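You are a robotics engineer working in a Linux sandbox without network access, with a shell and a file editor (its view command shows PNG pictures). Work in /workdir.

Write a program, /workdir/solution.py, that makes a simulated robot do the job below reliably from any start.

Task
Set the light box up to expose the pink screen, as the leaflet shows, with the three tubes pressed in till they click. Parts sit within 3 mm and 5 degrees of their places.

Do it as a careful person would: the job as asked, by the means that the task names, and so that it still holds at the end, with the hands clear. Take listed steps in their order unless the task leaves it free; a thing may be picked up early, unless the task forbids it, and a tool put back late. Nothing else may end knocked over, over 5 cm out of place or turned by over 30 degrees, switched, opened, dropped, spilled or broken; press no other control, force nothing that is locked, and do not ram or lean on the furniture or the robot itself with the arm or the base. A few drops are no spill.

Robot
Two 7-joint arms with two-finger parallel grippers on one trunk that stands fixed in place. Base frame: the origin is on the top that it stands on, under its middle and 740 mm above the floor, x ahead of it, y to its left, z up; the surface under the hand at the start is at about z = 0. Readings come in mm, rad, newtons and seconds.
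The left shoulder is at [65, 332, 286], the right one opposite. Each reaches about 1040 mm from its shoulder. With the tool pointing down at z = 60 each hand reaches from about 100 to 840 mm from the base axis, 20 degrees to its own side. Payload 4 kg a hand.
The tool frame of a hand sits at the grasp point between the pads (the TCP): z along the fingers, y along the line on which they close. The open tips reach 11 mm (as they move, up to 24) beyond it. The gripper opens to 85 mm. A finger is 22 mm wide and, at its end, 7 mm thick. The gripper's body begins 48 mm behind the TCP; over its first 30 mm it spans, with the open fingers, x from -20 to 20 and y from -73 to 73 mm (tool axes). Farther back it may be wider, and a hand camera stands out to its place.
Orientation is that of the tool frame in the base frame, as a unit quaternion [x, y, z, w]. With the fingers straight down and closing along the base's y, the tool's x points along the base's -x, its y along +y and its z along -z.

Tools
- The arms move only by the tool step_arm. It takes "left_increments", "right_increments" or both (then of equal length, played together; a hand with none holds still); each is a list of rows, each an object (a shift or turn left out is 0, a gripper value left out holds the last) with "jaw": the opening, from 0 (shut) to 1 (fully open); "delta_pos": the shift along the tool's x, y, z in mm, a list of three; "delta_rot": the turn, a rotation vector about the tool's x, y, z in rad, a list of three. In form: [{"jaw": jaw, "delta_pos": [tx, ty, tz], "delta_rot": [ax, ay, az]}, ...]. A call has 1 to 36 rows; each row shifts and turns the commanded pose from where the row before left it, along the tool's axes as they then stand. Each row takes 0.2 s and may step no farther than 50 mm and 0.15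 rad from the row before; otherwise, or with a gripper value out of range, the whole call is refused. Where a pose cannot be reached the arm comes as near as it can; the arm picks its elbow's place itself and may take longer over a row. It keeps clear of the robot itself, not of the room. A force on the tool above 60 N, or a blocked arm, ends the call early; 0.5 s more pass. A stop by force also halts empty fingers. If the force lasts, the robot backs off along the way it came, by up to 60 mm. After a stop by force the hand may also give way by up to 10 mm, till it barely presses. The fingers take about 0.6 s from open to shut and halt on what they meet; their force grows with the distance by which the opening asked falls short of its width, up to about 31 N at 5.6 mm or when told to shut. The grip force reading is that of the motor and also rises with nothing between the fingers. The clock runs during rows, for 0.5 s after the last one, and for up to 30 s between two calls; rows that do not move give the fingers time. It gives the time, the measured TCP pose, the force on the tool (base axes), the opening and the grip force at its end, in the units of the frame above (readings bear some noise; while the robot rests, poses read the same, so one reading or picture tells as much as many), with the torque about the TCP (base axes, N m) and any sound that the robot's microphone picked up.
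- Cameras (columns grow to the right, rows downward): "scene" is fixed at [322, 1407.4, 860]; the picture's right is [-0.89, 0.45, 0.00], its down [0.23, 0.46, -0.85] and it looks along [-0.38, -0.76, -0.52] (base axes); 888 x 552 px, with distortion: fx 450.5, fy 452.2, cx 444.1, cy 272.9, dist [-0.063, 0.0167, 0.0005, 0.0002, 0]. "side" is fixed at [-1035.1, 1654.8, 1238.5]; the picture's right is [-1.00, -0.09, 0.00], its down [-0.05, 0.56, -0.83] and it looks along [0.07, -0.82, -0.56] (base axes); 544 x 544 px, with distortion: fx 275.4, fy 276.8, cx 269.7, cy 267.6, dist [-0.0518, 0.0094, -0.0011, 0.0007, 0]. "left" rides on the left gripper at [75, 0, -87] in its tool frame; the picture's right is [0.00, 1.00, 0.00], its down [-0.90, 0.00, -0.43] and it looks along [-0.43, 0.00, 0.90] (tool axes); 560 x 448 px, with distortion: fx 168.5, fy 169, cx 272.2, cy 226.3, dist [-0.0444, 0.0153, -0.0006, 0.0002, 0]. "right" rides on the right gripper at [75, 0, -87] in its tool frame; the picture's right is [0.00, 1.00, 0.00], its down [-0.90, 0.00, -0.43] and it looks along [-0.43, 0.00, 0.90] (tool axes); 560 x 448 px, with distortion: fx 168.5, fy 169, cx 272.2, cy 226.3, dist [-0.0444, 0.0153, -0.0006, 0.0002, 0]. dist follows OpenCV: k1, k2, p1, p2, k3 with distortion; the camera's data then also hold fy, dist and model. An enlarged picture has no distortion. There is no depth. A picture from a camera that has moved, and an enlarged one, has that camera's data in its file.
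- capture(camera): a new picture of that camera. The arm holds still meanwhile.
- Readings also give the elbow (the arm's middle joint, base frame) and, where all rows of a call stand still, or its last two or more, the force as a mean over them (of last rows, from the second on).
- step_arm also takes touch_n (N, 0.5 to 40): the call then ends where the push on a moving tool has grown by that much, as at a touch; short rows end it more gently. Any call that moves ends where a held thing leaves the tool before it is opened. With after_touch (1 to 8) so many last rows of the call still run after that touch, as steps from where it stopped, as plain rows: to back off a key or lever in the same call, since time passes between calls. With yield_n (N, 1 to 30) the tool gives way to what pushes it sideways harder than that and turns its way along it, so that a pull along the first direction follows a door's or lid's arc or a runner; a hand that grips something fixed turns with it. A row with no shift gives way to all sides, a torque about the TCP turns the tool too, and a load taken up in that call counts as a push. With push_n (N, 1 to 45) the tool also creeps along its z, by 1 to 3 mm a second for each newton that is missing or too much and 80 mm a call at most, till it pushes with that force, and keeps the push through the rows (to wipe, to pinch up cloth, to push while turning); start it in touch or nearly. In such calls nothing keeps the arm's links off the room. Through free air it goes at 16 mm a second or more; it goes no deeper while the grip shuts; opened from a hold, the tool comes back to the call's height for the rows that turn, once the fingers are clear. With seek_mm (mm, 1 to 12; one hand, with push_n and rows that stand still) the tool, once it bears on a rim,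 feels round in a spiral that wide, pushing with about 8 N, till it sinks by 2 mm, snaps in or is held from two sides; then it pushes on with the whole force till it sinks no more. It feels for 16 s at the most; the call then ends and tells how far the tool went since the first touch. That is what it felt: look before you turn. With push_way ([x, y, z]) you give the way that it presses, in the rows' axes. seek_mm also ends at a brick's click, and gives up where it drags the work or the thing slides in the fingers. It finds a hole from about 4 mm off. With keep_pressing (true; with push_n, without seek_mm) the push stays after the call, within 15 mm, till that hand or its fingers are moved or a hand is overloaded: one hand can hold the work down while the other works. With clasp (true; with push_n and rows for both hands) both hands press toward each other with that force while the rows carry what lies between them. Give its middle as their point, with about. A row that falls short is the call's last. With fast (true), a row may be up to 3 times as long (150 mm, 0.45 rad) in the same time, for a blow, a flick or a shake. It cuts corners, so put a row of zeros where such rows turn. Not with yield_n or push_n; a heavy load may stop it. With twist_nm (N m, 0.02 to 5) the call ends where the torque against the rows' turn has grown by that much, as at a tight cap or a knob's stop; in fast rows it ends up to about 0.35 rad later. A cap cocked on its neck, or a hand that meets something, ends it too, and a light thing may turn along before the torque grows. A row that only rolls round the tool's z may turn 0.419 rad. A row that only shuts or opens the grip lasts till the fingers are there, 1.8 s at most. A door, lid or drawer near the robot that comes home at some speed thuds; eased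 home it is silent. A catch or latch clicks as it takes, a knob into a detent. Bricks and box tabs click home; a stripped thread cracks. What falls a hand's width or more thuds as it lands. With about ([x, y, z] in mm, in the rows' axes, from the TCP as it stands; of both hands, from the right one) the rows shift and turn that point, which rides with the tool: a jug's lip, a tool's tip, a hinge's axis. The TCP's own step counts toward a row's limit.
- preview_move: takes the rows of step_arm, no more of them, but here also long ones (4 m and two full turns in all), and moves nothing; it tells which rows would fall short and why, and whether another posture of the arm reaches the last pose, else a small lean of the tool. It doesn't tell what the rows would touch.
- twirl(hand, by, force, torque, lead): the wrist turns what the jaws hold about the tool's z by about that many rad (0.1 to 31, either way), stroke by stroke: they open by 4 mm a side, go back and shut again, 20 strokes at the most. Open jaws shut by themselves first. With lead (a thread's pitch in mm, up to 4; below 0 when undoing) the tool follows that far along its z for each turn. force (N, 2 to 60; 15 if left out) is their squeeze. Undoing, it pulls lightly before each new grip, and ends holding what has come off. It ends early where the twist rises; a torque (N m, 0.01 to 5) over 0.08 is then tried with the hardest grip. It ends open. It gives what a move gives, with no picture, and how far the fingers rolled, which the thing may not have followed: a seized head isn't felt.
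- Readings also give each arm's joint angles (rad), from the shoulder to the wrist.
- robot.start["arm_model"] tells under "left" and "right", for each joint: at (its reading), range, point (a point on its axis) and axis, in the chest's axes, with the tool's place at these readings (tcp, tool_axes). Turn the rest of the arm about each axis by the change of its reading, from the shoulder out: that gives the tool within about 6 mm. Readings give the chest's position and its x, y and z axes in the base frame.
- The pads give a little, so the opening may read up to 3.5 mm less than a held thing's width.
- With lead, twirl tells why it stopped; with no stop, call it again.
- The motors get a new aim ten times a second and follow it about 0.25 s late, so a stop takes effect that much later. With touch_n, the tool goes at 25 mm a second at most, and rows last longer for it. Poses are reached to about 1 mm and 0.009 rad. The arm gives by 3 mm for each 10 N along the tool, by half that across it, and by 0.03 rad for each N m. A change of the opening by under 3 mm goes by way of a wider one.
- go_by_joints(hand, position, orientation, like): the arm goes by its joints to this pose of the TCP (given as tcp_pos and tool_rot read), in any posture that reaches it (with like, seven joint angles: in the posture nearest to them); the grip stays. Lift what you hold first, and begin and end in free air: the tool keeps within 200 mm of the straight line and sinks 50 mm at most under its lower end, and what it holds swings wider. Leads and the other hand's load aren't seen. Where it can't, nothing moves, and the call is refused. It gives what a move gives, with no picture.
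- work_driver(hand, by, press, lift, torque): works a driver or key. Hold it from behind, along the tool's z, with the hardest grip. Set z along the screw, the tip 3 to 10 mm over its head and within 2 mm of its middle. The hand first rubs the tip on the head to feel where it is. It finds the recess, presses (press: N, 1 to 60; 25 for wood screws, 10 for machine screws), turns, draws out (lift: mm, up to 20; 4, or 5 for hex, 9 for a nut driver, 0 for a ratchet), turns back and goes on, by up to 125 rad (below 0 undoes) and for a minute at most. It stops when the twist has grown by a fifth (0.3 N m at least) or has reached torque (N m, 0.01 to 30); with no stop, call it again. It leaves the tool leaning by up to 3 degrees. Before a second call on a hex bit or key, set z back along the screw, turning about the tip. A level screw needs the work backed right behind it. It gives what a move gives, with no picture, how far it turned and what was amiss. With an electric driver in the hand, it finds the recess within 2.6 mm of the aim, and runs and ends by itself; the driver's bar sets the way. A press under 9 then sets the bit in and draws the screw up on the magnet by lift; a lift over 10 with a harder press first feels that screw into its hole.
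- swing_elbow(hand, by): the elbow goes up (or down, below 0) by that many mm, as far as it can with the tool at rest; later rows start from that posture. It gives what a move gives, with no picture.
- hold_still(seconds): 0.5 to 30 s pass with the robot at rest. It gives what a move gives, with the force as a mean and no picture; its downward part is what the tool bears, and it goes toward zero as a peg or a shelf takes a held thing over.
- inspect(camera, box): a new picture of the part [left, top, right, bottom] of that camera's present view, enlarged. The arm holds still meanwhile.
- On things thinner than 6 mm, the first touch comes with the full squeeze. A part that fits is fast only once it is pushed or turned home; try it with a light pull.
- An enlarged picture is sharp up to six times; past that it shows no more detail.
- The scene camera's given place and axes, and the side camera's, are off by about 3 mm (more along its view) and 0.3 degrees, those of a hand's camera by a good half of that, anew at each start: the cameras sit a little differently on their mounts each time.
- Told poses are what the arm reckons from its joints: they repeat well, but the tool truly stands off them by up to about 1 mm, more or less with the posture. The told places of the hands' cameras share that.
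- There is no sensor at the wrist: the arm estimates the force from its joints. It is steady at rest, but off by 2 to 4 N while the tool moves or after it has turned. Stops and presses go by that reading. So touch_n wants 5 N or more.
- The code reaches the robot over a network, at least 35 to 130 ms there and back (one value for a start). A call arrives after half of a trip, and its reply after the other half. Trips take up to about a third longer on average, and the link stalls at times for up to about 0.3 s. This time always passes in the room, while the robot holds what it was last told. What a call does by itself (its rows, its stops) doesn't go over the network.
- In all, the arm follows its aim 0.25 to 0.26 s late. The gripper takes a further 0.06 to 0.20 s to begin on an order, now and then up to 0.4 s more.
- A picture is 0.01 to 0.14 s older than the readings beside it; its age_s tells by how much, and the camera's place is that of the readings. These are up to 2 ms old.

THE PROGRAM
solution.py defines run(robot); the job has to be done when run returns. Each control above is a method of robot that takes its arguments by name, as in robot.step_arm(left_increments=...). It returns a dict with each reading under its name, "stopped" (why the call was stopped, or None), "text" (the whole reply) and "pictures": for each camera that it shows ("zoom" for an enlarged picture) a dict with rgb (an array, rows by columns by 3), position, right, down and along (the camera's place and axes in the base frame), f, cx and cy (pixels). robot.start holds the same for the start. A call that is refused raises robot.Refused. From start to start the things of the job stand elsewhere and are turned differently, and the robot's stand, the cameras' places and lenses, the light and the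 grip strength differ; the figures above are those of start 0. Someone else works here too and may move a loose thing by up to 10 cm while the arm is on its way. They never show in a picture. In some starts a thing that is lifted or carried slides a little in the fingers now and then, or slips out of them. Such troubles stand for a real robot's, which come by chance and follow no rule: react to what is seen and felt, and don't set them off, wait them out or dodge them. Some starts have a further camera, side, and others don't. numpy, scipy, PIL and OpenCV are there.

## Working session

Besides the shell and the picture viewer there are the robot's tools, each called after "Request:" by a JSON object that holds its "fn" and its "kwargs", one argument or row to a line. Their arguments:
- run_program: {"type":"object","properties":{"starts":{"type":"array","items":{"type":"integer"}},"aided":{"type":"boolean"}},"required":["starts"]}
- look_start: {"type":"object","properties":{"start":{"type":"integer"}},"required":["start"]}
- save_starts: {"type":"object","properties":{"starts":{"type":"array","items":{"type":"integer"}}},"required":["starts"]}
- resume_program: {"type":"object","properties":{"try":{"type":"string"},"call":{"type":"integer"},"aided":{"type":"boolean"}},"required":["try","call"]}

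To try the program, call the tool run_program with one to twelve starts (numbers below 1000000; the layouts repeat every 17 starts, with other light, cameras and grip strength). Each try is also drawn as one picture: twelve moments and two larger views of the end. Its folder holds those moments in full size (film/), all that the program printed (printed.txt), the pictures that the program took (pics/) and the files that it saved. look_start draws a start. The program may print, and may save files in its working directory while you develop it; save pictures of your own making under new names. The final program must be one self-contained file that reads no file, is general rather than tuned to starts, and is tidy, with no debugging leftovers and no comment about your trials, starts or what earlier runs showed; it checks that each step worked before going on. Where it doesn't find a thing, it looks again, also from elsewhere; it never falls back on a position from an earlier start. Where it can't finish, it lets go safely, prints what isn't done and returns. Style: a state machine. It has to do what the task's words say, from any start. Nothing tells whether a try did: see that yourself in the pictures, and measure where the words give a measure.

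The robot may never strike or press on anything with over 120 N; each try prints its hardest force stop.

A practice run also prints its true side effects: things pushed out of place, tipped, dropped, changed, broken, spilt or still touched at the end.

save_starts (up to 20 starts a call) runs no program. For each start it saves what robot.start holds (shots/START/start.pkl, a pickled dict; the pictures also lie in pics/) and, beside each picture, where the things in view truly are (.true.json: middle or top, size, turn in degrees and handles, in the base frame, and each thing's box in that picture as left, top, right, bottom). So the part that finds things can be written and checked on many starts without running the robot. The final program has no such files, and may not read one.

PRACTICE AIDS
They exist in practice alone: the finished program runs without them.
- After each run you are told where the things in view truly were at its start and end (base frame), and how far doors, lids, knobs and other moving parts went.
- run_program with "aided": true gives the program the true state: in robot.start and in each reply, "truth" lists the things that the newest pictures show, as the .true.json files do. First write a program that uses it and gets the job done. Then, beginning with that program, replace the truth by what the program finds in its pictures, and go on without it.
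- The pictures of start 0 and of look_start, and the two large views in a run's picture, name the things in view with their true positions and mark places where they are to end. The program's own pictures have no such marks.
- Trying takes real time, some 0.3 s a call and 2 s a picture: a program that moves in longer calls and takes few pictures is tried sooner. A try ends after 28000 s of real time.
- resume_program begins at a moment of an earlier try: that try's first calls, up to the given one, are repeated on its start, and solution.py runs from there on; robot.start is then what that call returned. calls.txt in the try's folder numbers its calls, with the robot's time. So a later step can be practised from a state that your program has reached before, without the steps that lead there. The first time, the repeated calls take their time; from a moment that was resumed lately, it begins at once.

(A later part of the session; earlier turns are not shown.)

```bash
cd /workdir; for s in 9 15 16 12; do echo "-- $s"; grep -B7 "TROUBLE" runs/022_start$s/log.txt | cut -c1-190; done
```

```text
-- 9
== choose tube cpu 22
   plan tube [247.3 414.2  15.1] yaw 90.0 tilt -0.0 sc 0.62 right cost 2.6 at [ 0.6 -0.  -3. ] lean 12 open 31  [405.3 165.   29.3]
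== approach tube cpu 23
  154.4 r step 2J [360.8, 162.9, 118.3] F[0.2, 0.3, 0.2] w30.9 G0 q3=-0.5 q7=0.3 e567 
  156.2 r step 6 [361.3, 159.7, 250.8] F[-0.2, 1.9, -2.9] w30.9 G0 q3=-0.5 q7=0.3 e604 
  158.5 r go_b 0 [192.4, 364.7, 250.2] F[0.0, -0.5, -2.5] w30.9 G0 q3=-0.0 q7=0.2 e547 
  159.3 r step 4 [191.5, 366.0, 241.3] F[-0.3, 0.0, -2.5] w30.9 G0 q3=-0.0 q7=0.2 e546 
!! TROUBLE the right hand fell 90 mm and 0 degrees short
-- 15
== choose tube cpu 33
   plan tube [155.4 332.8   9. ] yaw 76.1 tilt 0.4 sc 0.62 right cost 8.9 at [38.   0.6 -2.7] lean 12 open 31  [316.5 165.   29.6]
== approach tube cpu 34
  219.1 l step 10 [262.5, 498.7, 251.1] F[0.2, 2.0, 0.2] w31.2 G0 q3=0.1 q7=-0.4 e656 
  225.1 l go_b 0 [79.8, 545.3, 340.3] F[0.7, -0.6, -0.3] w31.2 G0 q3=0.1 q7=1.5 e696 
  226.7 r step 2J [80.0, -545.1, 339.8] F[2.6, -1.2, 0.0] w31.7 G0 q3=0.1 q7=1.4 e696 
  232.8 r go_b 0 [369.9, -200.0, 329.7] F[1.7, 0.2, 1.2] w31.7 G0 q3=-0.0 q7=-0.4 e706 
!! TROUBLE go_by_joints was refused: it found no way there; nothing moved
-- 16
   misfit [1.2 1.5 0.4]
== choose tube cpu 25
   plan tube [173.5 343.6   7.6] yaw 105.0 tilt 0.3 sc 0.61 right cost 6.6 at [24.1  0.1 -0.4] lean 17 open 31  [316.9  15.3  29.4]
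== approach tube cpu 26
  198.1 r step 2J [405.8, 15.8, 119.4] F[1.7, 3.5, -0.8] w30.9 G0 q3=1.0 q7=1.4 e577 
  199.9 r step 6 [406.6, 16.4, 250.9] F[0.4, 1.6, -0.5] w30.9 G0 q3=1.1 q7=1.3 e620 
  205.5 r go_b 0 [369.6, -200.3, 329.6] F[-0.4, 4.2, 1.2] w30.9 G0 q3=0.1 q7=-0.4 e706 
!! TROUBLE go_by_joints was refused: it found no way there; nothing moved
--
   BELIEF [([173.0, 344.0, 8.0], 105, 1, 0.64)]
== choose tube cpu 44
   plan tube [173.3 343.6   8. ] yaw 104.9 tilt 0.5 sc 0.64 right cost 7.0 at [24.1  0.1 -0.4] lean 17 open 31  [317.6  14.5  30. ]
== approach tube cpu 45
  291.0 l go_b 0 [80.1, 544.8, 339.6] F[0.5, -4.0, -1.4] w85.3 G0 q3=0.1 q7=1.4 e695 
  292.5 r step 2J [80.5, -544.9, 339.8] F[2.9, 2.0, -1.4] w30.9 G0 q3=0.1 q7=1.5 e696 
  298.7 r go_b 0 [369.9, -200.0, 329.9] F[1.4, 3.1, 0.9] w30.9 G0 q3=-0.2 q7=-0.4 e706 
!! TROUBLE go_by_joints was refused: it found no way there; nothing moved
-- 12
  88.7 l go_b 0 [80.0, 544.5, 340.4] F[-6.1, 1.5, 4.9] w85.1 G0 q3=0.1 q7=1.4 e695 
  90.2 r step 2J [79.9, -545.1, 339.8] F[-4.3, 2.7, -0.6] w31.1 G0 q3=0.1 q7=1.5 e696 
  97.9 r go_b 0 [206.2, 33.0, 250.3] F[-5.0, 1.1, 0.8] w31.1 G0 q3=-0.0 q7=-0.2 e692 
  99.4 r step 5 [204.5, 30.9, 147.2] F[-3.9, 3.3, -1.2] w31.1 G0 q3=-0.0 q7=-0.2 e672 
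   search#9 tube v8-8:  [156.4  58.3  11.3] yaw 58.4 tilt -3.2 sc 0.74
  102.9 r step 6 [157.4, 59.4, 71.6] F[-5.8, 3.0, 2.1] w31.1 G0 q3=-0.0 q7=-0.3 e639 
   search#10 tube v9-10: 
!! TROUBLE the tube is not in sight
--
  313.4 r step 6 [189.0, 333.4, 77.8] F[1.2, -0.4, -0.1] w30.8 G0 q3=0.0 q7=-1.3 e489 
   search#52 tube v40-41:  [194.2 334.   13.2] yaw 7.9 tilt 4.5 sc 0.74
   search#53 tube v39-41:  [194.4 334.1  14.3] yaw 7.9 tilt 5.4 sc 0.74
== grip tube cpu 69
  317.6 r step 1 [190.3, 333.6, 65.6] F[0.7, 1.9, -0.1] w30.8 G0 q3=0.0 q7=-1.3 e483 
  318.3 r step 1 [190.2, 333.5, 65.5] F[0.9, 2.3, 0.1] w30.8 G0 q3=0.0 q7=-1.3 e483 
  321.1 r step 11 T6 [190.6, 333.7, 53.5] F[-1.9, -1.7, -0.2] w30.8 G0 q3=0.0 q7=-1.3 e478 
!! TROUBLE the fingers met something 21 mm before their place
```

```bash
cd /workdir; awk '/== sight_pins/{p=1} p' runs/022_start10/log.txt | grep -v -E "search#|go_b" | sed -E 's/q3=.*e[0-9]+//; s/ cpu [0-9]+//' | cut -c1-150 | awk '/== choose/{n++} n<3' | grep -v -E "^== (approach|grip|choose)"
```

```text
== sight_pins film glass
  382.9 r step 6 [315.9, 85.4, 250.3] F[-0.8, 0.6, 0.2] w84.9 G0  
  390.2 l step 2J [80.3, 544.6, 340.1] F[2.3, 0.6, 0.0] w85.2 G0  
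  399.7 l step 1 [466.0, 15.7, 230.6] F[1.1, 1.2, -0.9] w85.2 G0  
  403.0 l step 6 [435.2, 60.7, 150.1] F[1.7, -0.5, 0.3] w85.2 G0  
   fit#60 sight_pins v[44, 45, 46, 47] light box [359.4 166.1  -1.8] yaw -90.0 tilt 0.4 sc 0.67 d [-0.6 -1.5 -1.2] [0.  0.3 0.1]
   fit#61 sight_pins v[44, 45, 46, 47] light box [359.4 166.1  -1.8] yaw 90.0 tilt 0.4 sc 0.65 d [ 0.6  1.5 -1.2] [-0.  -0.3  0.1]
  405.8 l step 2J [435.3, 60.5, 150.3] F[2.3, -0.5, -0.1] w53.3 G0  
  407.4 l step 4 [434.6, 59.8, 250.3] F[3.8, 0.5, -0.2] w53.3 G0  
  416.2 l step 4 [350.6, 370.4, 157.7] F[1.3, 0.9, -1.9] w53.3 G0  
  420.2 l step 6 [394.5, 404.2, 82.7] F[0.8, 1.3, -2.1] w53.3 G0  
  424.9 l step 1 [395.1, 403.8, 69.5] F[1.0, 0.9, -0.7] w53.3 G0  
  427.8 l step 11 T6 [395.2, 403.3, 38.0] F[1.6, 1.2, 1.0] w53.3 G0  
  429.7 l step 2J [395.3, 403.1, 38.1] F[2.1, 0.8, 1.2] w36.9 G20  
  431.7 l step 7 [395.2, 403.2, 77.5] F[0.8, 0.1, -5.1] w37.2 G20  
== carry film glass
   fit#65 held v[51] film glass [495.7 481.2  40.6] yaw -178.0 tilt 3.4 sc 0.66 d [ 2.4 -1.6 -7.1] [ 1.  -3.   0.9]
   fit#66 held v[51] film glass [495.  482.   39.7] yaw -178.1 tilt 3.2 sc 0.64 d [ 3.  -2.5 -8. ] [ 0.6 -2.9  0.8]
  439.5 l step 28 [434.2, 60.3, 113.7] F[2.9, -0.5, -4.7] w37.2 G20  
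== align film glass
   fit#67 held v[52] film glass [359.6 165.9  80.5] yaw -90.2 tilt 1.8 sc 0.78 d [ 0.7 -0.4 -4.6] [ 1.3 -1.6  0.2]
   fit#68 held v[52] film glass [359.6 165.9  80.4] yaw -90.2 tilt 1.8 sc 0.78 d [ 0.7 -0.5 -4.7] [ 1.3 -1.6  0.2]
   fit#69 align v[52] light box [359.2 166.7  -1.9] yaw -90.2 tilt 0.4 sc 0.54 d [-0.7 -0.2 -0.1] [-0.3  0.  -0.2]
  441.6 l step 1 [434.9, 59.4, 97.3] F[0.9, -0.1, -4.1] w37.2 G20  
   fit#70 held v[53, 54] film glass [358.7 165.6  68.1] yaw -89.8 tilt 0.5 sc 0.73 d [-0.1  0.3  0.2] [ 0.1  0.1 -0. ]
   fit#71 held v[53, 54] film glass [358.8 165.6  68.2] yaw -89.8 tilt 0.5 sc 0.73 d [-0.2  0.3  0.2] [ 0.1  0.1 -0. ]
   fit#72 align v[53, 54] light box [359.1 166.5  -1.4] yaw -90.1 tilt 0.3 sc 0.50 d [-0.5 -0.3  0.4] [-0.1 -0.  -0.1]
  443.9 l step 1 [434.8, 59.4, 97.0] F[0.6, -0.3, -3.7] w37.2 G20  
== seat film glass
  446.2 l step 8 T7 [435.2, 59.4, 79.4] F[0.8, -0.9, -2.2] w37.5 G20  TOUCH
   fit#73 held v[55] film glass [358.9 165.4  51.4] yaw -89.7 tilt 0.4 sc 0.80 d [ 0.5 -0.6 -0.5] [-0.3 -0.5  0.3]
   fit#74 held v[55] film glass [358.8 165.3  51.4] yaw -89.7 tilt 0.5 sc 0.80 d [ 0.5 -0.6 -0.5] [-0.3 -0.5  0.4]
   misfit [0.6 1.2 0.7]
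== release film glass
  448.7 l step 2J [434.5, 59.8, 79.0] F[0.4, -0.6, -0.4] w47.1 G0  
== check film glass
  450.1 l step 4 [435.9, 57.7, 103.2] F[0.9, 0.4, -0.5] w47.1 G0  
  451.1 l step 2 [437.3, 53.7, 149.1] F[0.3, -0.9, -1.1] w47.1 G0  
  452.6 l step 2J [437.1, 54.1, 149.4] F[0.5, -0.6, -0.8] w84.9 G0  
   fit#75 check v[56, 57] light box [359.4 166.3  -1. ] yaw -90.1 tilt 0.5 sc 0.78 d [-0.2 -0.   0.8] [-0.   0.1 -0.1]
   fit#76 check v[56, 57] film glass [359.6 166.5  51.4] yaw -90.0 tilt 0.4 sc 0.84 d [-1.1  0.7  0. ] [ 0.3  0.4 -0.3]
   misfit [0.8 1.2 0.3]
   plan screen [ 442.1 -161.5    7.3] yaw 84.5 tilt 0.3 sc 0.80 right cost 0.4 at [ 0.  61.5 12.8] lean 0 open 36  [359.6 166.5  56.4]
  456.0 l step 5 [440.3, 46.8, 251.2] F[0.7, 0.9, -0.4] w85.2 G0  
  465.5 r step 2J [80.2, -545.3, 339.6] F[-1.0, -0.1, 0.5] w36.0 G0  
  478.4 r step 4 [326.8, -149.4, 163.8] F[-0.1, 0.2, 0.9] w35.6 G0  
  482.0 r step 6 [381.5, -155.2, 88.8] F[0.1, -0.4, 1.1] w36.0 G0  
  485.4 r step 1 [380.1, -154.8, 77.1] F[-0.7, 0.3, 1.8] w35.6 G0  
  488.2 r step 11 T6 [379.9, -154.5, 45.2] F[0.3, -0.5, -0.1] w35.6 G0  
  489.6 r step 2J [379.9, -154.4, 45.5] F[0.4, -0.7, -0.6] w20.1 G20  
  491.2 r step 5 [380.3, -154.3, 75.0] F[1.1, 0.9, -2.1] w20.1 G20  
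== carry screen
   fit#80 held v[61] screen [ 442.  -160.7   37.6] yaw 84.6 tilt 0.1 sc 0.83 d [ 0.2 -0.2  0.2] [-0.2 -0.2  0.1]
   fit#81 held v[61] screen [ 442.  -160.7   37.6] yaw 84.6 tilt 0.1 sc 0.83 d [ 0.2 -0.3  0.1] [-0.3 -0.2  0.1]
  500.9 r step 36 [421.2, 165.9, 128.1] F[0.3, -0.3, -2.5] w20.1 G20  
== align screen
   fit#82 held v[62] screen [359.6 166.8  90.6] yaw -89.9 tilt 0.6 sc 0.84 d [-0.1  0.   0.1] [ 0.2 -0.  -0. ]
   fit#83 held v[62] screen [359.7 166.8  90.7] yaw -89.9 tilt 0.7 sc 0.84 d [-0.   0.1  0.2] [ 0.3 -0.1 -0. ]
   fit#84 align v[62] film glass [359.9 165.9  51.5] yaw -89.9 tilt 0.3 sc 0.82 d [0.7 0.3 0.1] [-0.  -0.1  0.1]
  503.0 r step 1 [421.4, 165.5, 110.4] F[0.7, -0.4, -1.6] w20.1 G20  
  503.8 r step 1 [421.7, 165.2, 110.4] F[0.7, 0.2, -2.5] w20.1 G20  
   fit#85 held v[63, 64] screen [359.9 166.2  73.4] yaw -90.0 tilt 0.5 sc 0.84 d [0.  0.1 0.1] [ 0.2  0.1 -0. ]
   fit#86 held v[63, 64] screen [359.9 166.1  73.5] yaw -90.0 tilt 0.5 sc 0.84 d [0.  0.1 0.2] [ 0.3  0.1 -0. ]
   fit#87 align v[63, 64] film glass [359.9 166.1  51.3] yaw -90.0 tilt 0.2 sc 0.82 d [-0.2 -0.  -0.2] [ 0.  -0.  -0.1]
  506.1 r step 1 [421.5, 165.3, 109.8] F[1.0, 0.2, -1.6] w20.1 G20  
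== seat screen
  508.4 r step 8 T7 [421.6, 166.2, 93.7] F[-0.3, -0.6, 0.4] w20.1 G20  TOUCH
   fit#88 held v[65] screen [359.7 166.9  56.7] yaw -89.8 tilt 0.0 sc 0.81 d [ 0.  -0.2 -0.4] [ 0.2 -0.3  0. ]
   fit#89 held v[65] screen [359.6 166.9  56.6] yaw -89.8 tilt 0.0 sc 0.81 d [ 0.  -0.2 -0.5] [ 0.1 -0.3  0. ]
   misfit [0.9 0.4 0.3]
== release screen
  510.9 r step 2J [420.9, 165.8, 93.4] F[-0.4, -1.6, 0.5] w29.4 G0  
== check screen
  512.3 r step 4 [421.0, 165.5, 117.6] F[-2.2, -1.1, 0.3] w29.4 G0  
  513.4 r step 2 [421.3, 164.5, 164.0] F[0.6, -0.6, 0.0] w29.4 G0  
  515.0 r step 2J [422.1, 165.1, 163.6] F[0.0, 0.4, -0.7] w84.9 G0  
   fit#90 check v[66, 67] film glass [359.9 166.1  51.8] yaw -89.9 tilt 0.2 sc 0.73 d [0.  0.  0.6] [-0.  -0.3  0.1]
   fit#91 check v[66, 67] screen [359.  166.7  56.3] yaw -89.9 tilt 0.1 sc 0.84 d [ 0.2 -0.7 -0.4] [ 0.1  0.1 -0. ]
   misfit [1.1 0.1 0.3]
   plan pad [238.2 -86.3   6.1] yaw 19.1 tilt 2.0 sc 0.58 right cost 0.0 at [38.  -0.  36.3] lean 0 open 31.4  [359.  166.7  57.3]
  519.0 r step 2J [421.9, 164.9, 163.8] F[-0.5, -0.1, -0.3] w31.6 G0  
  520.4 r step 4 [421.9, 163.5, 250.5] F[-0.8, -0.2, -1.0] w31.6 G0  
  527.1 r step 3 [283.0, -14.3, 184.4] F[-1.0, -0.3, -1.1] w31.6 G0  
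  530.6 r step 6 [273.8, -70.3, 110.5] F[0.5, 0.6, 1.7] w31.6 G0  
  533.9 r step 1 [273.9, -72.5, 100.9] F[-0.5, 0.8, 1.6] w31.6 G0  
  536.7 r step 11 T6 [273.2, -72.8, 68.9] F[0.2, -1.2, -1.3] w31.6 G0  
  538.1 r step 2J [273.3, -72.7, 69.0] F[1.4, -0.7, -0.5] w16.1 G20  
  539.8 r step 5 [273.3, -72.7, 99.4] F[1.9, 0.6, -1.6] w16.1 G19  
== carry pad
   fit#95 held v[71] pad [237.5 -85.3  38.8] yaw 18.8 tilt 0.4 sc 0.66 d [-0.2  0.3  0.2] [ 0.3  0.6 -0. ]
   fit#96 held v[71] pad [237.5 -85.3  38.8] yaw 18.8 tilt 0.4 sc 0.66 d [-0.2  0.3  0.2] [ 0.3  0.7 -0. ]
  546.6 r step 22 [358.8, 129.1, 162.5] F[-0.9, -3.2, -2.7] w16.1 G20  
== align pad
   fit#97 held v[72] pad [358.2 166.  101.9] yaw -89.5 tilt 0.4 sc 0.66 d [ 0.6 -0.2 -0.2] [-0.1 -0.4  0.2]
   fit#98 held v[72] pad [358.2 166.  101.9] yaw -89.5 tilt 0.4 sc 0.66 d [ 0.6 -0.2 -0.2] [-0.1 -0.4  0.2]
   fit#99 align v[72] screen [359.6 166.6  56.1] yaw -89.8 tilt 0.1 sc 0.85 d [ 0.1  0.7 -0.2] [-0.1  0.   0.1]
  548.8 r step 1 [359.6, 128.8, 145.5] F[0.6, -1.8, -1.2] w16.1 G20  
   fit#100 held v[73, 74] pad [359.  166.8  86.1] yaw -89.9 tilt 0.7 sc 0.64 d [-0.3 -0.4  1. ] [-0.8  0.2  0.1]
   fit#101 held v[73, 74] pad [359.  166.7  86.1] yaw -89.9 tilt 0.7 sc 0.64 d [-0.3 -0.4  1. ] [-0.8  0.2  0.1]
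   fit#102 align v[73, 74] screen [359.5 166.6  56.4] yaw -89.9 tilt 0.1 sc 0.86 d [-0.  -0.2  0.3] [-0.1 -0.1 -0.1]
  551.0 r step 1 [359.4, 130.0, 145.3] F[-1.3, -2.2, -2.4] w16.1 G20  
== seat pad
  554.1 r step 12 T7 [360.1, 129.5, 118.0] F[0.9, -0.4, 1.6] w16.1 G20  TOUCH
   fit#103 held v[75] pad [360.  167.3  57.7] yaw -89.8 tilt 0.1 sc 0.73 d [ 0.  -0.  -0.8] [ 0.  -0.1  0. ]
   fit#104 held v[75] pad [360.  167.3  57.6] yaw -89.8 tilt 0.2 sc 0.73 d [ 0.  -0.  -0.8] [ 0. -0.  0.]
   misfit [0.8 0.3 0.1]
== release pad
  556.7 r step 2J [359.5, 129.3, 118.0] F[1.3, 0.4, 0.1] w25.1 G0  
== check pad
  558.1 r step 4 [359.3, 129.9, 141.9] F[2.1, 0.2, -0.2] w25.1 G0  
  559.1 r step 2 [359.6, 129.9, 187.6] F[1.3, 0.0, -0.2] w25.1 G0  
  560.5 r step 2J [359.7, 130.0, 188.1] F[1.1, -0.3, 0.4] w85.2 G0  
   fit#105 check v[76, 77] screen [359.3 166.8  56.2] yaw -89.9 tilt 0.1 sc 0.78 d [-0.3 -0.1 -0.2] [ 0.1 -0.  -0. ]
   fit#106 check v[76, 77] pad [359.7 166.9  57.7] yaw -90.1 tilt 0.1 sc 0.76 d [ 0.4 -0.3  0. ] [ 0.1 -0.  -0.3]
   misfit [0.4 0.4 0.2]
```

```bash
cd /workdir && ls && wc -l src/*.py && cat src/p1_geometry.py src/p2_shapes.py
```

```text
dev
pics
runs
shots
solution.py
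src
start0
   80 src/p1_geometry.py
  332 src/p2_shapes.py
  272 src/p3_vision.py
  107 src/p3b_fallen.py
  284 src/p4_planning.py
  147 src/p5_arm.py
  575 src/p6_job.py
 1797 total
"""Sets up the light box: tubes, film glass, pink screen, pressure pad and ring weights.

Lengths are in mm, angles in rad unless a name says degrees, poses are 4 x 4 matrices
in the robot's base frame. A part's own frame lies in the middle of its underside with
x along its length; a tube's lies in its centre.
"""
import copy
import itertools
import re
from collections import namedtuple
from functools import cached_property, lru_cache, partial

import cv2
import numpy as np
from scipy.ndimage import gaussian_filter1d
from scipy.spatial.transform import Rotation

X, Y, Z = np.eye(3)
HANDS = ("left", "right")


class Trouble(Exception):
    """A step did not go as planned."""


# ---------------------------------------------------------------- poses

def make_pose(rotation=np.eye(3), position=(0, 0, 0)):
    pose = np.eye(4)
    pose[:3, :3], pose[:3, 3] = rotation, position
    return pose


def shift(x=0.0, y=0.0, z=0.0):
    return make_pose(position=(x, y, z))


def turn(axis, angle):
    return make_pose(cv2.Rodrigues(np.asarray(axis, float) * angle)[0])


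def inverse(pose):
    return make_pose(pose[:3, :3].T, -pose[:3, :3].T @ pose[:3, 3])


def apply(pose, points):
    return np.asarray(points, float) @ pose[:3, :3].T + pose[:3, 3]


def unit(vectors):
    return vectors / np.maximum(np.linalg.norm(vectors, axis=-1, keepdims=True), 1e-9)


def yaw_of(pose):
    return np.arctan2(pose[1, 0], pose[0, 0])


def tilt_of(pose):
    return np.arccos(np.clip(pose[2, 2], -1, 1))


def rotation_between(a, b):
    """The rotation vector from a to b, in a's axes."""
    return Rotation.from_matrix(a[:3, :3].T @ b[:3, :3]).as_rotvec()


def gap_between(a, b):
    """How far two poses differ: (mm, rad)."""
    return np.linalg.norm(a[:3, 3] - b[:3, 3]), np.linalg.norm(rotation_between(a, b))


def blend(a, b, share):
    pose = a @ turn(rotation_between(a, b), share)
    pose[:3, 3] = a[:3, 3] + share * (b[:3, 3] - a[:3, 3])
    return pose


def pointing_down(x, y, z, yaw):
    """The tool upright, with its camera on the side opposite to the direction yaw."""
    return shift(x, y, z) @ turn(Z, yaw) @ turn(Y, np.pi)


# ---------------------------------------------------------------- shapes

def grid(*ranges, step):
    """Points that fill a block given by its (low, high) ranges."""
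    axes = [np.linspace(low, high, int(np.ceil((high - low) / step)) + 1) for low, high in ranges]
    return np.stack(np.meshgrid(*axes), -1).reshape(-1, 3)


def mirrored(points):
    """The points with their mirror images in x and y."""
    return np.concatenate([np.asarray(points, float) * (a, b, 1) for a in (1, -1) for b in (1, -1)])


class Shape:
    """A thing's solids, the edges that show in pictures and its spots of known colour."""

    def __init__(self, name, top=0.0, turns=(0,)):
        self.name = name
        self.top = top                        # height of the face by which it is found
        self.turns = np.radians(turns)        # the yaws that are tried in a search
        self.blocks, self.panes, self.rods, self.spots = [], [], [], []
        self.edges = np.empty((0, 3, 3))      # point, tangent, way to the darker side if known

    def block(self, x, y, z, clear=False):
        (self.panes if clear else self.blocks).append(np.sort(np.array([x, y, z], float)))

    def frame(self, outer, inner, z):
        for side in (1, -1):
            self.block((side * inner[0], side * outer[0]), (-outer[1], outer[1]), z)
            self.block((-outer[0], outer[0]), (side * inner[1], side * outer[1]), z)

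    def rod(self, centre, axis, radius, length):
        self.rods.append((np.array(centre, float), axis, radius, length / 2))

    def line(self, start, end, darker=(0, 0, 0), step=7.0):
        start, end = np.array(start, float), np.array(end, float)
        count = max(4, int(np.linalg.norm(end - start) / step))
        rows = [(start + share * (end - start), unit(end - start), darker)
                for share in (np.arange(count) + 0.5) / count]
        self.edges = np.concatenate([self.edges, rows])

    def rectangle(self, half, z, dark_inside=0, step=7.0):
        x, y = half
        for side in (1, -1):
            self.line((2 - x, side * y, z), (x - 2, side * y, z), -side * dark_inside * Y, step)
            self.line((side * x, 2 - y, z), (side * x, y - 2, z), -side * dark_inside * X, step)

    def circle(self, centre, axis, radius, count, dark_inside=0):
        angles = (np.arange(count)[:, None] + 0.5) * 2 * np.pi / count
        out = np.cos(angles) * Y + np.sin(angles) * np.cross(axis, Y)
        rows = np.stack([centre + radius * out, np.cross(axis, out), -dark_inside * out], 1)
        self.edges = np.concatenate([self.edges, rows])

    def spot(self, colour, points, wanted=True):
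        self.spots.append((colour, np.array(points, float), wanted))

    @property
    def colours(self):
        return sorted({colour for colour, _, _ in self.spots})

    @cached_property
    def bounds(self):
        ends = [np.stack([centre - size, centre + size], 1) for centre, axis, radius, half in self.rods
                for size in [axis * half + (1 - axis) * radius]]
        ends = np.array(ends + self.blocks + self.panes or [np.zeros((3, 2))])
        return np.stack([ends[:, :, 0].min(0), ends[:, :, 1].max(0)], 1)

    @cached_property
    def skin(self):
        """Points all over the thing, for tests of clearance."""
        points = [grid(*block, step=12) for block in self.blocks + self.panes]
        for centre, axis, radius, half in self.rods:
            round_it = [apply(turn(axis, k * np.pi / 6), radius * Y) for k in range(12)] + [np.zeros(3)]
            points += [centre + along * axis + round_it
                       for along in np.linspace(-half, half, int(half / 3) + 2)]
        return np.concatenate(points)

    @cached_property
    def filling(self):
        """Points that densely fill the thing, as far up as a fallen part may lie."""
        points = grid(*self.bounds.clip(max=[[np.inf], [np.inf], [100]]), step=2.5)
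        return points[self.distance(points) < 0.3]

    @cached_property
    def middle(self):
        return self.filling.mean(0)

    @cached_property
    def supports(self):
        """Few points, spread evenly over the thing, on which it may come to lie."""
        chosen, gaps = [self.skin[0]], np.inf
        while len(chosen) < 160 and np.max(gaps) > 7:
            gaps = np.minimum(gaps, np.linalg.norm(self.skin - chosen[-1], axis=1))
            chosen.append(self.skin[gaps.argmax()])
        return np.array(chosen)

    def distance(self, points, opaque_only=False):
        """How far points in the thing's frame lie outside it at least; below 0 inside."""
        def outside(block, p):
            gaps = np.maximum(block[:, 0] - p, p - block[:, 1])
            return np.maximum(np.maximum(gaps[:, 0], gaps[:, 1]), gaps[:, 2])

        result = outside(self.bounds, points)
        near = result < (0 if opaque_only else 60)
        if near.any():
            p = points[near]
            gaps = [outside(block, p) for block in self.blocks + ([] if opaque_only else self.panes)]
            for centre, axis, radius, half in self.rods:
                along = (p - centre) @ axis
                across = np.sqrt(np.abs(((p - centre) ** 2).sum(1) - along ** 2))
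                gaps.append(np.maximum(np.abs(along) - half, across - radius))
            result[near] = np.min(gaps, 0)
        return result

    def edges_from(self, eye):
        """The edges together with the outlines of the round solids as seen from eye."""
        rows = [self.edges]
        for centre, axis, radius, half in self.rods:
            toward = (eye - centre) * (1 - axis)
            share = radius / max(np.linalg.norm(toward), radius)
            toward = unit(toward)
            for side in (1, -1):
                out = share * toward + side * np.sqrt(1 - share ** 2) * np.cross(axis, toward)
                rows.append([(centre + radius * out + along * axis, axis, np.zeros(3))
                             for along in np.linspace(2 - half, half - 2, int(half / 2.5) + 1)])
        return np.concatenate(rows)


BOARD_TOP, RIM, PIN_TOP, PIN_X, PIN_Y = 9.0, 52.0, 65.0, 108.0, 40.0
CLIP_ROWS, CLIP_HEIGHT = (0.0, 44.0, -44.0), 30.0
PANE_TOP, MESH_TOP, PAD_TOP, PEG_X, PEG_TOP = 5.0, 1.0, 28.0, 38.0, 68.0
HALF_TURN, FULL_TURN = np.arange(0, 180, 4), np.arange(0, 360, 4)


def light_box():
    shape = Shape("light box", RIM, HALF_TURN)
    shape.frame((120, 85), (96.6, 73.6), (0, RIM - 0.4))
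    shape.rectangle((120, 85), RIM - 0.4)
    shape.rectangle((96.8, 73.8), RIM - 0.4)
    shape.rectangle((120, 85), 0.5, dark_inside=1)
    for side in (1, -1):
        shape.rod((side * PIN_X, PIN_Y, (RIM + PIN_TOP - 1) / 2), Z, 3.9, PIN_TOP - 1 - RIM)
        shape.circle((side * PIN_X, PIN_Y, PIN_TOP - 1), Z, 3.7, 8)
        for row in CLIP_ROWS:
            shape.block((side * 73, side * 85), (row - 11, row + 11), (0, 43))
            for jaw in (1, -1):
                shape.block((side * 57, side * 69), (row + jaw * 9, row + jaw * 14), (0, 39))
    rim = mirrored([(108, y, RIM) for y in (10, 25, 60, 75)] + [(x, 79, RIM) for x in (15, 45, 75)])
    shape.spot("grey", rim)
    shape.spot("light", rim, wanted=False)
    shape.spot("grey", mirrored([(x, 22, RIM - 10) for x in (10, 30, 50)]))
    return shape


def lamp_tube():
    shape = Shape("tube", 0, HALF_TURN)
    shape.rod((0, 0, 0), X, 7.5, 108)
    for side in (1, -1):
        shape.rod((side * 62.7, 0, 0), X, 8, 17.6)
        shape.circle((side * 53.8, 0, 0), X, 7.9, 16)
        shape.circle((side * 71.6, 0, 0), X, 7.9, 16)
    for y, z in ((0, 8), (4, 7), (-4, 7)):
        shape.spot("purple", [(x, y, z) for x in range(-48, 49, 8)])
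    shape.spot("purple", mirrored([(x, 15, 0) for x in (10, 25, 40)]), wanted=False)
    shape.spot("purple", mirrored([(x, 1, 8) for x in (64, 68)]), wanted=False)
    return shape


def film_glass():
    shape = Shape("film glass", 16, HALF_TURN)
    shape.frame((120, 85), (96, 73), (0, 16))
    shape.block((-96, 96), (-73, 73), (0, PANE_TOP), clear=True)
    shape.rectangle((120, 84.8), 16)
    shape.rectangle((95.9, 73), 16)
    shape.rectangle((120, 85), 0, step=14)
    for side in (1, -1):
        shape.circle((side * PIN_X, PIN_Y, 16), Z, 4.5, 12, dark_inside=1)
    bars = mirrored([(108, y, 16) for y in (10, 25, 60, 75)] + [(x, 79, 16) for x in (15, 45, 75)])
    shape.spot("grey", bars)
    shape.spot("dark", [(side * PIN_X, PIN_Y, 16) for side in (1, -1)])
    shape.spot("dark", [(side * PIN_X, -PIN_Y, 16) for side in (1, -1)], wanted=False)
    return shape


def pink_screen():
    shape = Shape("screen", 24, HALF_TURN)
    shape.frame((94.5, 71.5), (74.5, 51.5), (0, 24))
    shape.block((-74.5, 74.5), (-51.5, 51.5), (0, MESH_TOP))
    shape.rectangle((94.5, 71.5), 24)
    shape.rectangle((74.8, 51.8), 24)
    shape.rectangle((94.5, 71.5), 1, step=14)
    shape.rectangle((74.5, 51.5), MESH_TOP + 0.7, step=14)
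    shape.spot("pink", mirrored([(x, y, MESH_TOP) for x in (10, 30, 50) for y in (10, 28)]))
    shape.spot("wood", mirrored([(85, y, 24) for y in (15, 45)] + [(x, 62, 24) for x in (20, 60)]))
    return shape


def pressure_pad():
    shape = Shape("pad", PAD_TOP, HALF_TURN)
    shape.block((-72.6, 72.6), (-49.6, 49.6), (2, 20))
    shape.block((-70, 70), (-47, 47), (0, PAD_TOP))
    shape.rectangle((70, 47), PAD_TOP, step=5)
    shape.rectangle((72.6, 49.6), 2, dark_inside=1, step=10)
    for side in (1, -1):
        shape.rod((side * PEG_X, 0, (PAD_TOP + PEG_TOP - 1) / 2), Z, 7.7, PEG_TOP - 1 - PAD_TOP)
        shape.circle((side * PEG_X, 0, PEG_TOP - 1), Z, 7.8, 16)
    shape.spot("wood", mirrored([(x, y, PAD_TOP) for x in (10, 35, 60) for y in (20, 38)]))
    shape.spot("dim", mirrored([(73, y, 12) for y in (10, 25, 40)] + [(x, 50, 12) for x in (15, 35, 55)]))
    return shape


def ring_weight():
    shape = Shape("ring", 28)
    shape.rod((0, 0, 14), Z, 21, 28)
    shape.circle((0, 0, 28), Z, 21, 32)
    shape.circle((0, 0, 28), Z, 8.6, 20, dark_inside=1)
    shape.circle((0, 0, 0), Z, 21, 24)
    shape.circle((0, 0, 0), Z, 8.6, 12, dark_inside=1)
    face = mirrored([(14, 4, 28), (10.5, 10.5, 28), (4, 14, 28)])
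    shape.spot("grey", face)
    shape.spot("dark", mirrored([(2.5, 2.5, 28)]))
    shape.spot("dark", face, wanted=False)
    return shape


def lying_ring():
    """A ring on its side, with its frame like a tube's. Its flat faces then mirror the table."""
    shape = Shape("lying ring", 10, HALF_TURN)
    shape.rod((0, 0, 0), X, 21, 28)
    for side in (1, -1):
        shape.circle((side * 14, 0, 0), X, 21, 24)
        shape.circle((side * 14, 0, 0), X, 8.6, 12, dark_inside=1)
    for y, z in ((4, 21), (14, 16)):
        shape.spot("grey", mirrored([(x, y, z) for x in (3, 7, 11)]))
    shape.spot("grey", mirrored([(20, y, 18) for y in (3, 8, 13)]), wanted=False)
    shape.spot("grey", mirrored([(x, 30, 8) for x in (3, 7, 11)]), wanted=False)
    return shape


def board(half, cradles=()):
    shape = Shape("board", BOARD_TOP, np.arange(-110, -69, 2))
    shape.block((-half[0], half[0]), (-half[1], half[1]), (0, BOARD_TOP))
    shape.rectangle(half, BOARD_TOP, dark_inside=1, step=12)
    for x, y in cradles:
        shape.block((x - 3, x + 3), (y - 11.5, y + 11.5), (9, 12))
        for side in (1, -1):
            shape.block((x - 3, x + 3), (y + side * 8.5, y + side * 11.5), (9, 23))
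    along_y, along_x = np.arange(10, half[1], 20), np.arange(10, half[0], 20)
    for inset, wanted in ((8, True), (-8, False)):
        shape.spot("brown", mirrored([(half[0] - inset, y, 9) for y in along_y]
                                     + [(x, half[1] - inset, 9) for x in along_x]), wanted)
    return shape


def leaflet():
    shape = Shape("leaflet", 10, np.arange(-110, -69, 2))
    foot, rise = -96, np.array([0, 186, 265])
    for share in np.linspace(0, 1, 15)[:-1]:
        shape.block((-210, 210), (foot + share * rise[1], -foot), (0, share * rise[2] + 20))
    shape.line((-208, foot, 1), (208, foot, 1), -Y, step=12)
    for side in (1, -1):
        shape.line((side * 210, foot, 0), (side * 210, foot, 0) + 0.8 * rise, step=12)
    shape.spot("paper", [(x, foot, 0) + 0.04 * rise for x in range(-200, 201, 20)])
    shape.spot("paper", [(x, foot - 12, 0) for x in range(-200, 201, 20)], wanted=False)
    shape.spot("paper", [(x, foot, 0) + 0.04 * rise for x in (-235, -225, 225, 235)], wanted=False)
    return shape


def open_fingers():
    """The outline of the fully open gripper in the tool frame."""
    shape = Shape("fingers")
    outline = [((-10.97, 42.92, 3.27), (-10.98, 42.9, -22.24), Y), ((4.95, 42.44, 10.09), (-5.05, 42.52, 10.24), Y),
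               ((17.01, 28.46, -50.61), (17.14, 21.21, -59.12), Y), ((11.87, 73.96, -43.56), (12.06, 70.71, -67.64), -Y),
               ((-12.23, 62.24, -42.86), (-12.4, 59.09, -67.52), Y), ((16.81, 36.24, -59.86), (16.8, 28.54, -68.91), -Y),
               ((9.92, 6.61, -48.73), (9.73, 12.12, -48.33), -Z), ((8.52, 32.81, -68.47), (8.23, 35.18, -71.45), -Y)]
    for start, end, darker in outline:
        for flip in (np.array([1, 1, 1]), np.array([1, -1, 1])):
            shape.line(start * flip, end * flip, darker * flip, np.linalg.norm(np.subtract(end, start)) / 8.5)
    return shape


def robot_stand():
    """The arms' columns and the mast between them."""
    shape = Shape("stand")
    shape.rod((0, 0, 45), Z, 46, 90)
    shape.block((-250, 25), (-35, 35), (90, 800))
    for side in (1, -1):
        shape.rod((60, side * 330, 170), Z, 48, 340)
    return shape


BOX, TUBE, GLASS, SCREEN, PAD, RING = (light_box(), lamp_tube(), film_glass(), pink_screen(),
                                       pressure_pad(), ring_weight())
TUBE_BOARD = board((130, 155), [(x, y) for x in (-60, 60) for y in (-51.5, -93.5, -135.5)])
PAD_BOARD = board((125, 155))
LEAFLET, FINGERS, STAND, LYING_RING = leaflet(), open_fingers(), robot_stand(), lying_ring()
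AS_RING = turn(Y, np.pi / 2) @ shift(z=-14)       # a ring's own frame in that of a lying ring
FLIP = shift(z=RING.top) @ turn(X, np.pi)         # swaps a ring's faces


class Thing:
    """A shape at a pose, with how well the pictures bore that out (0 to 1)."""

    def __init__(self, shape, pose, score=1.0):
        self.shape, self.pose, self.score = shape, pose, score

    @property
    def position(self):
        return self.pose[:3, 3]

    def distance(self, points, opaque_only=False):
        return self.shape.distance(apply(inverse(self.pose), points), opaque_only)


def finger_reach(opening):
    """How far the fingertips stand beyond the TCP."""
    return 24.3 - 57.15 + np.sqrt(57.15 ** 2 - (opening / 2 - 5.5) ** 2)


def gripper_blocks(opening):
    """The fingers, their links and the palm as blocks in the tool frame."""
    w, tip = opening / 2, finger_reach(opening)
    inner = max(w / 2, min(w, 7))
    finger = [((-11, 11), (w, w + 7), (tip - 38, tip)),
              ((-8, 8), (w + 7, w + 13), (tip - 40, tip - 6.5)),
              ((-15, 15), (w, w + 27), (tip - 48, tip - 39)),
              ((-19, 19), (inner, min(w + 42, 75)), (tip - 62, tip - 48)),
              ((-19, 19), (inner, 66 + w / 4.7), (-88, tip - 62))]
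    other = [(x, (-y[1], -y[0]), z) for x, y, z in finger]
    return finger + other + [((-19, 19), (-42, 42), (-93, -46))]
```

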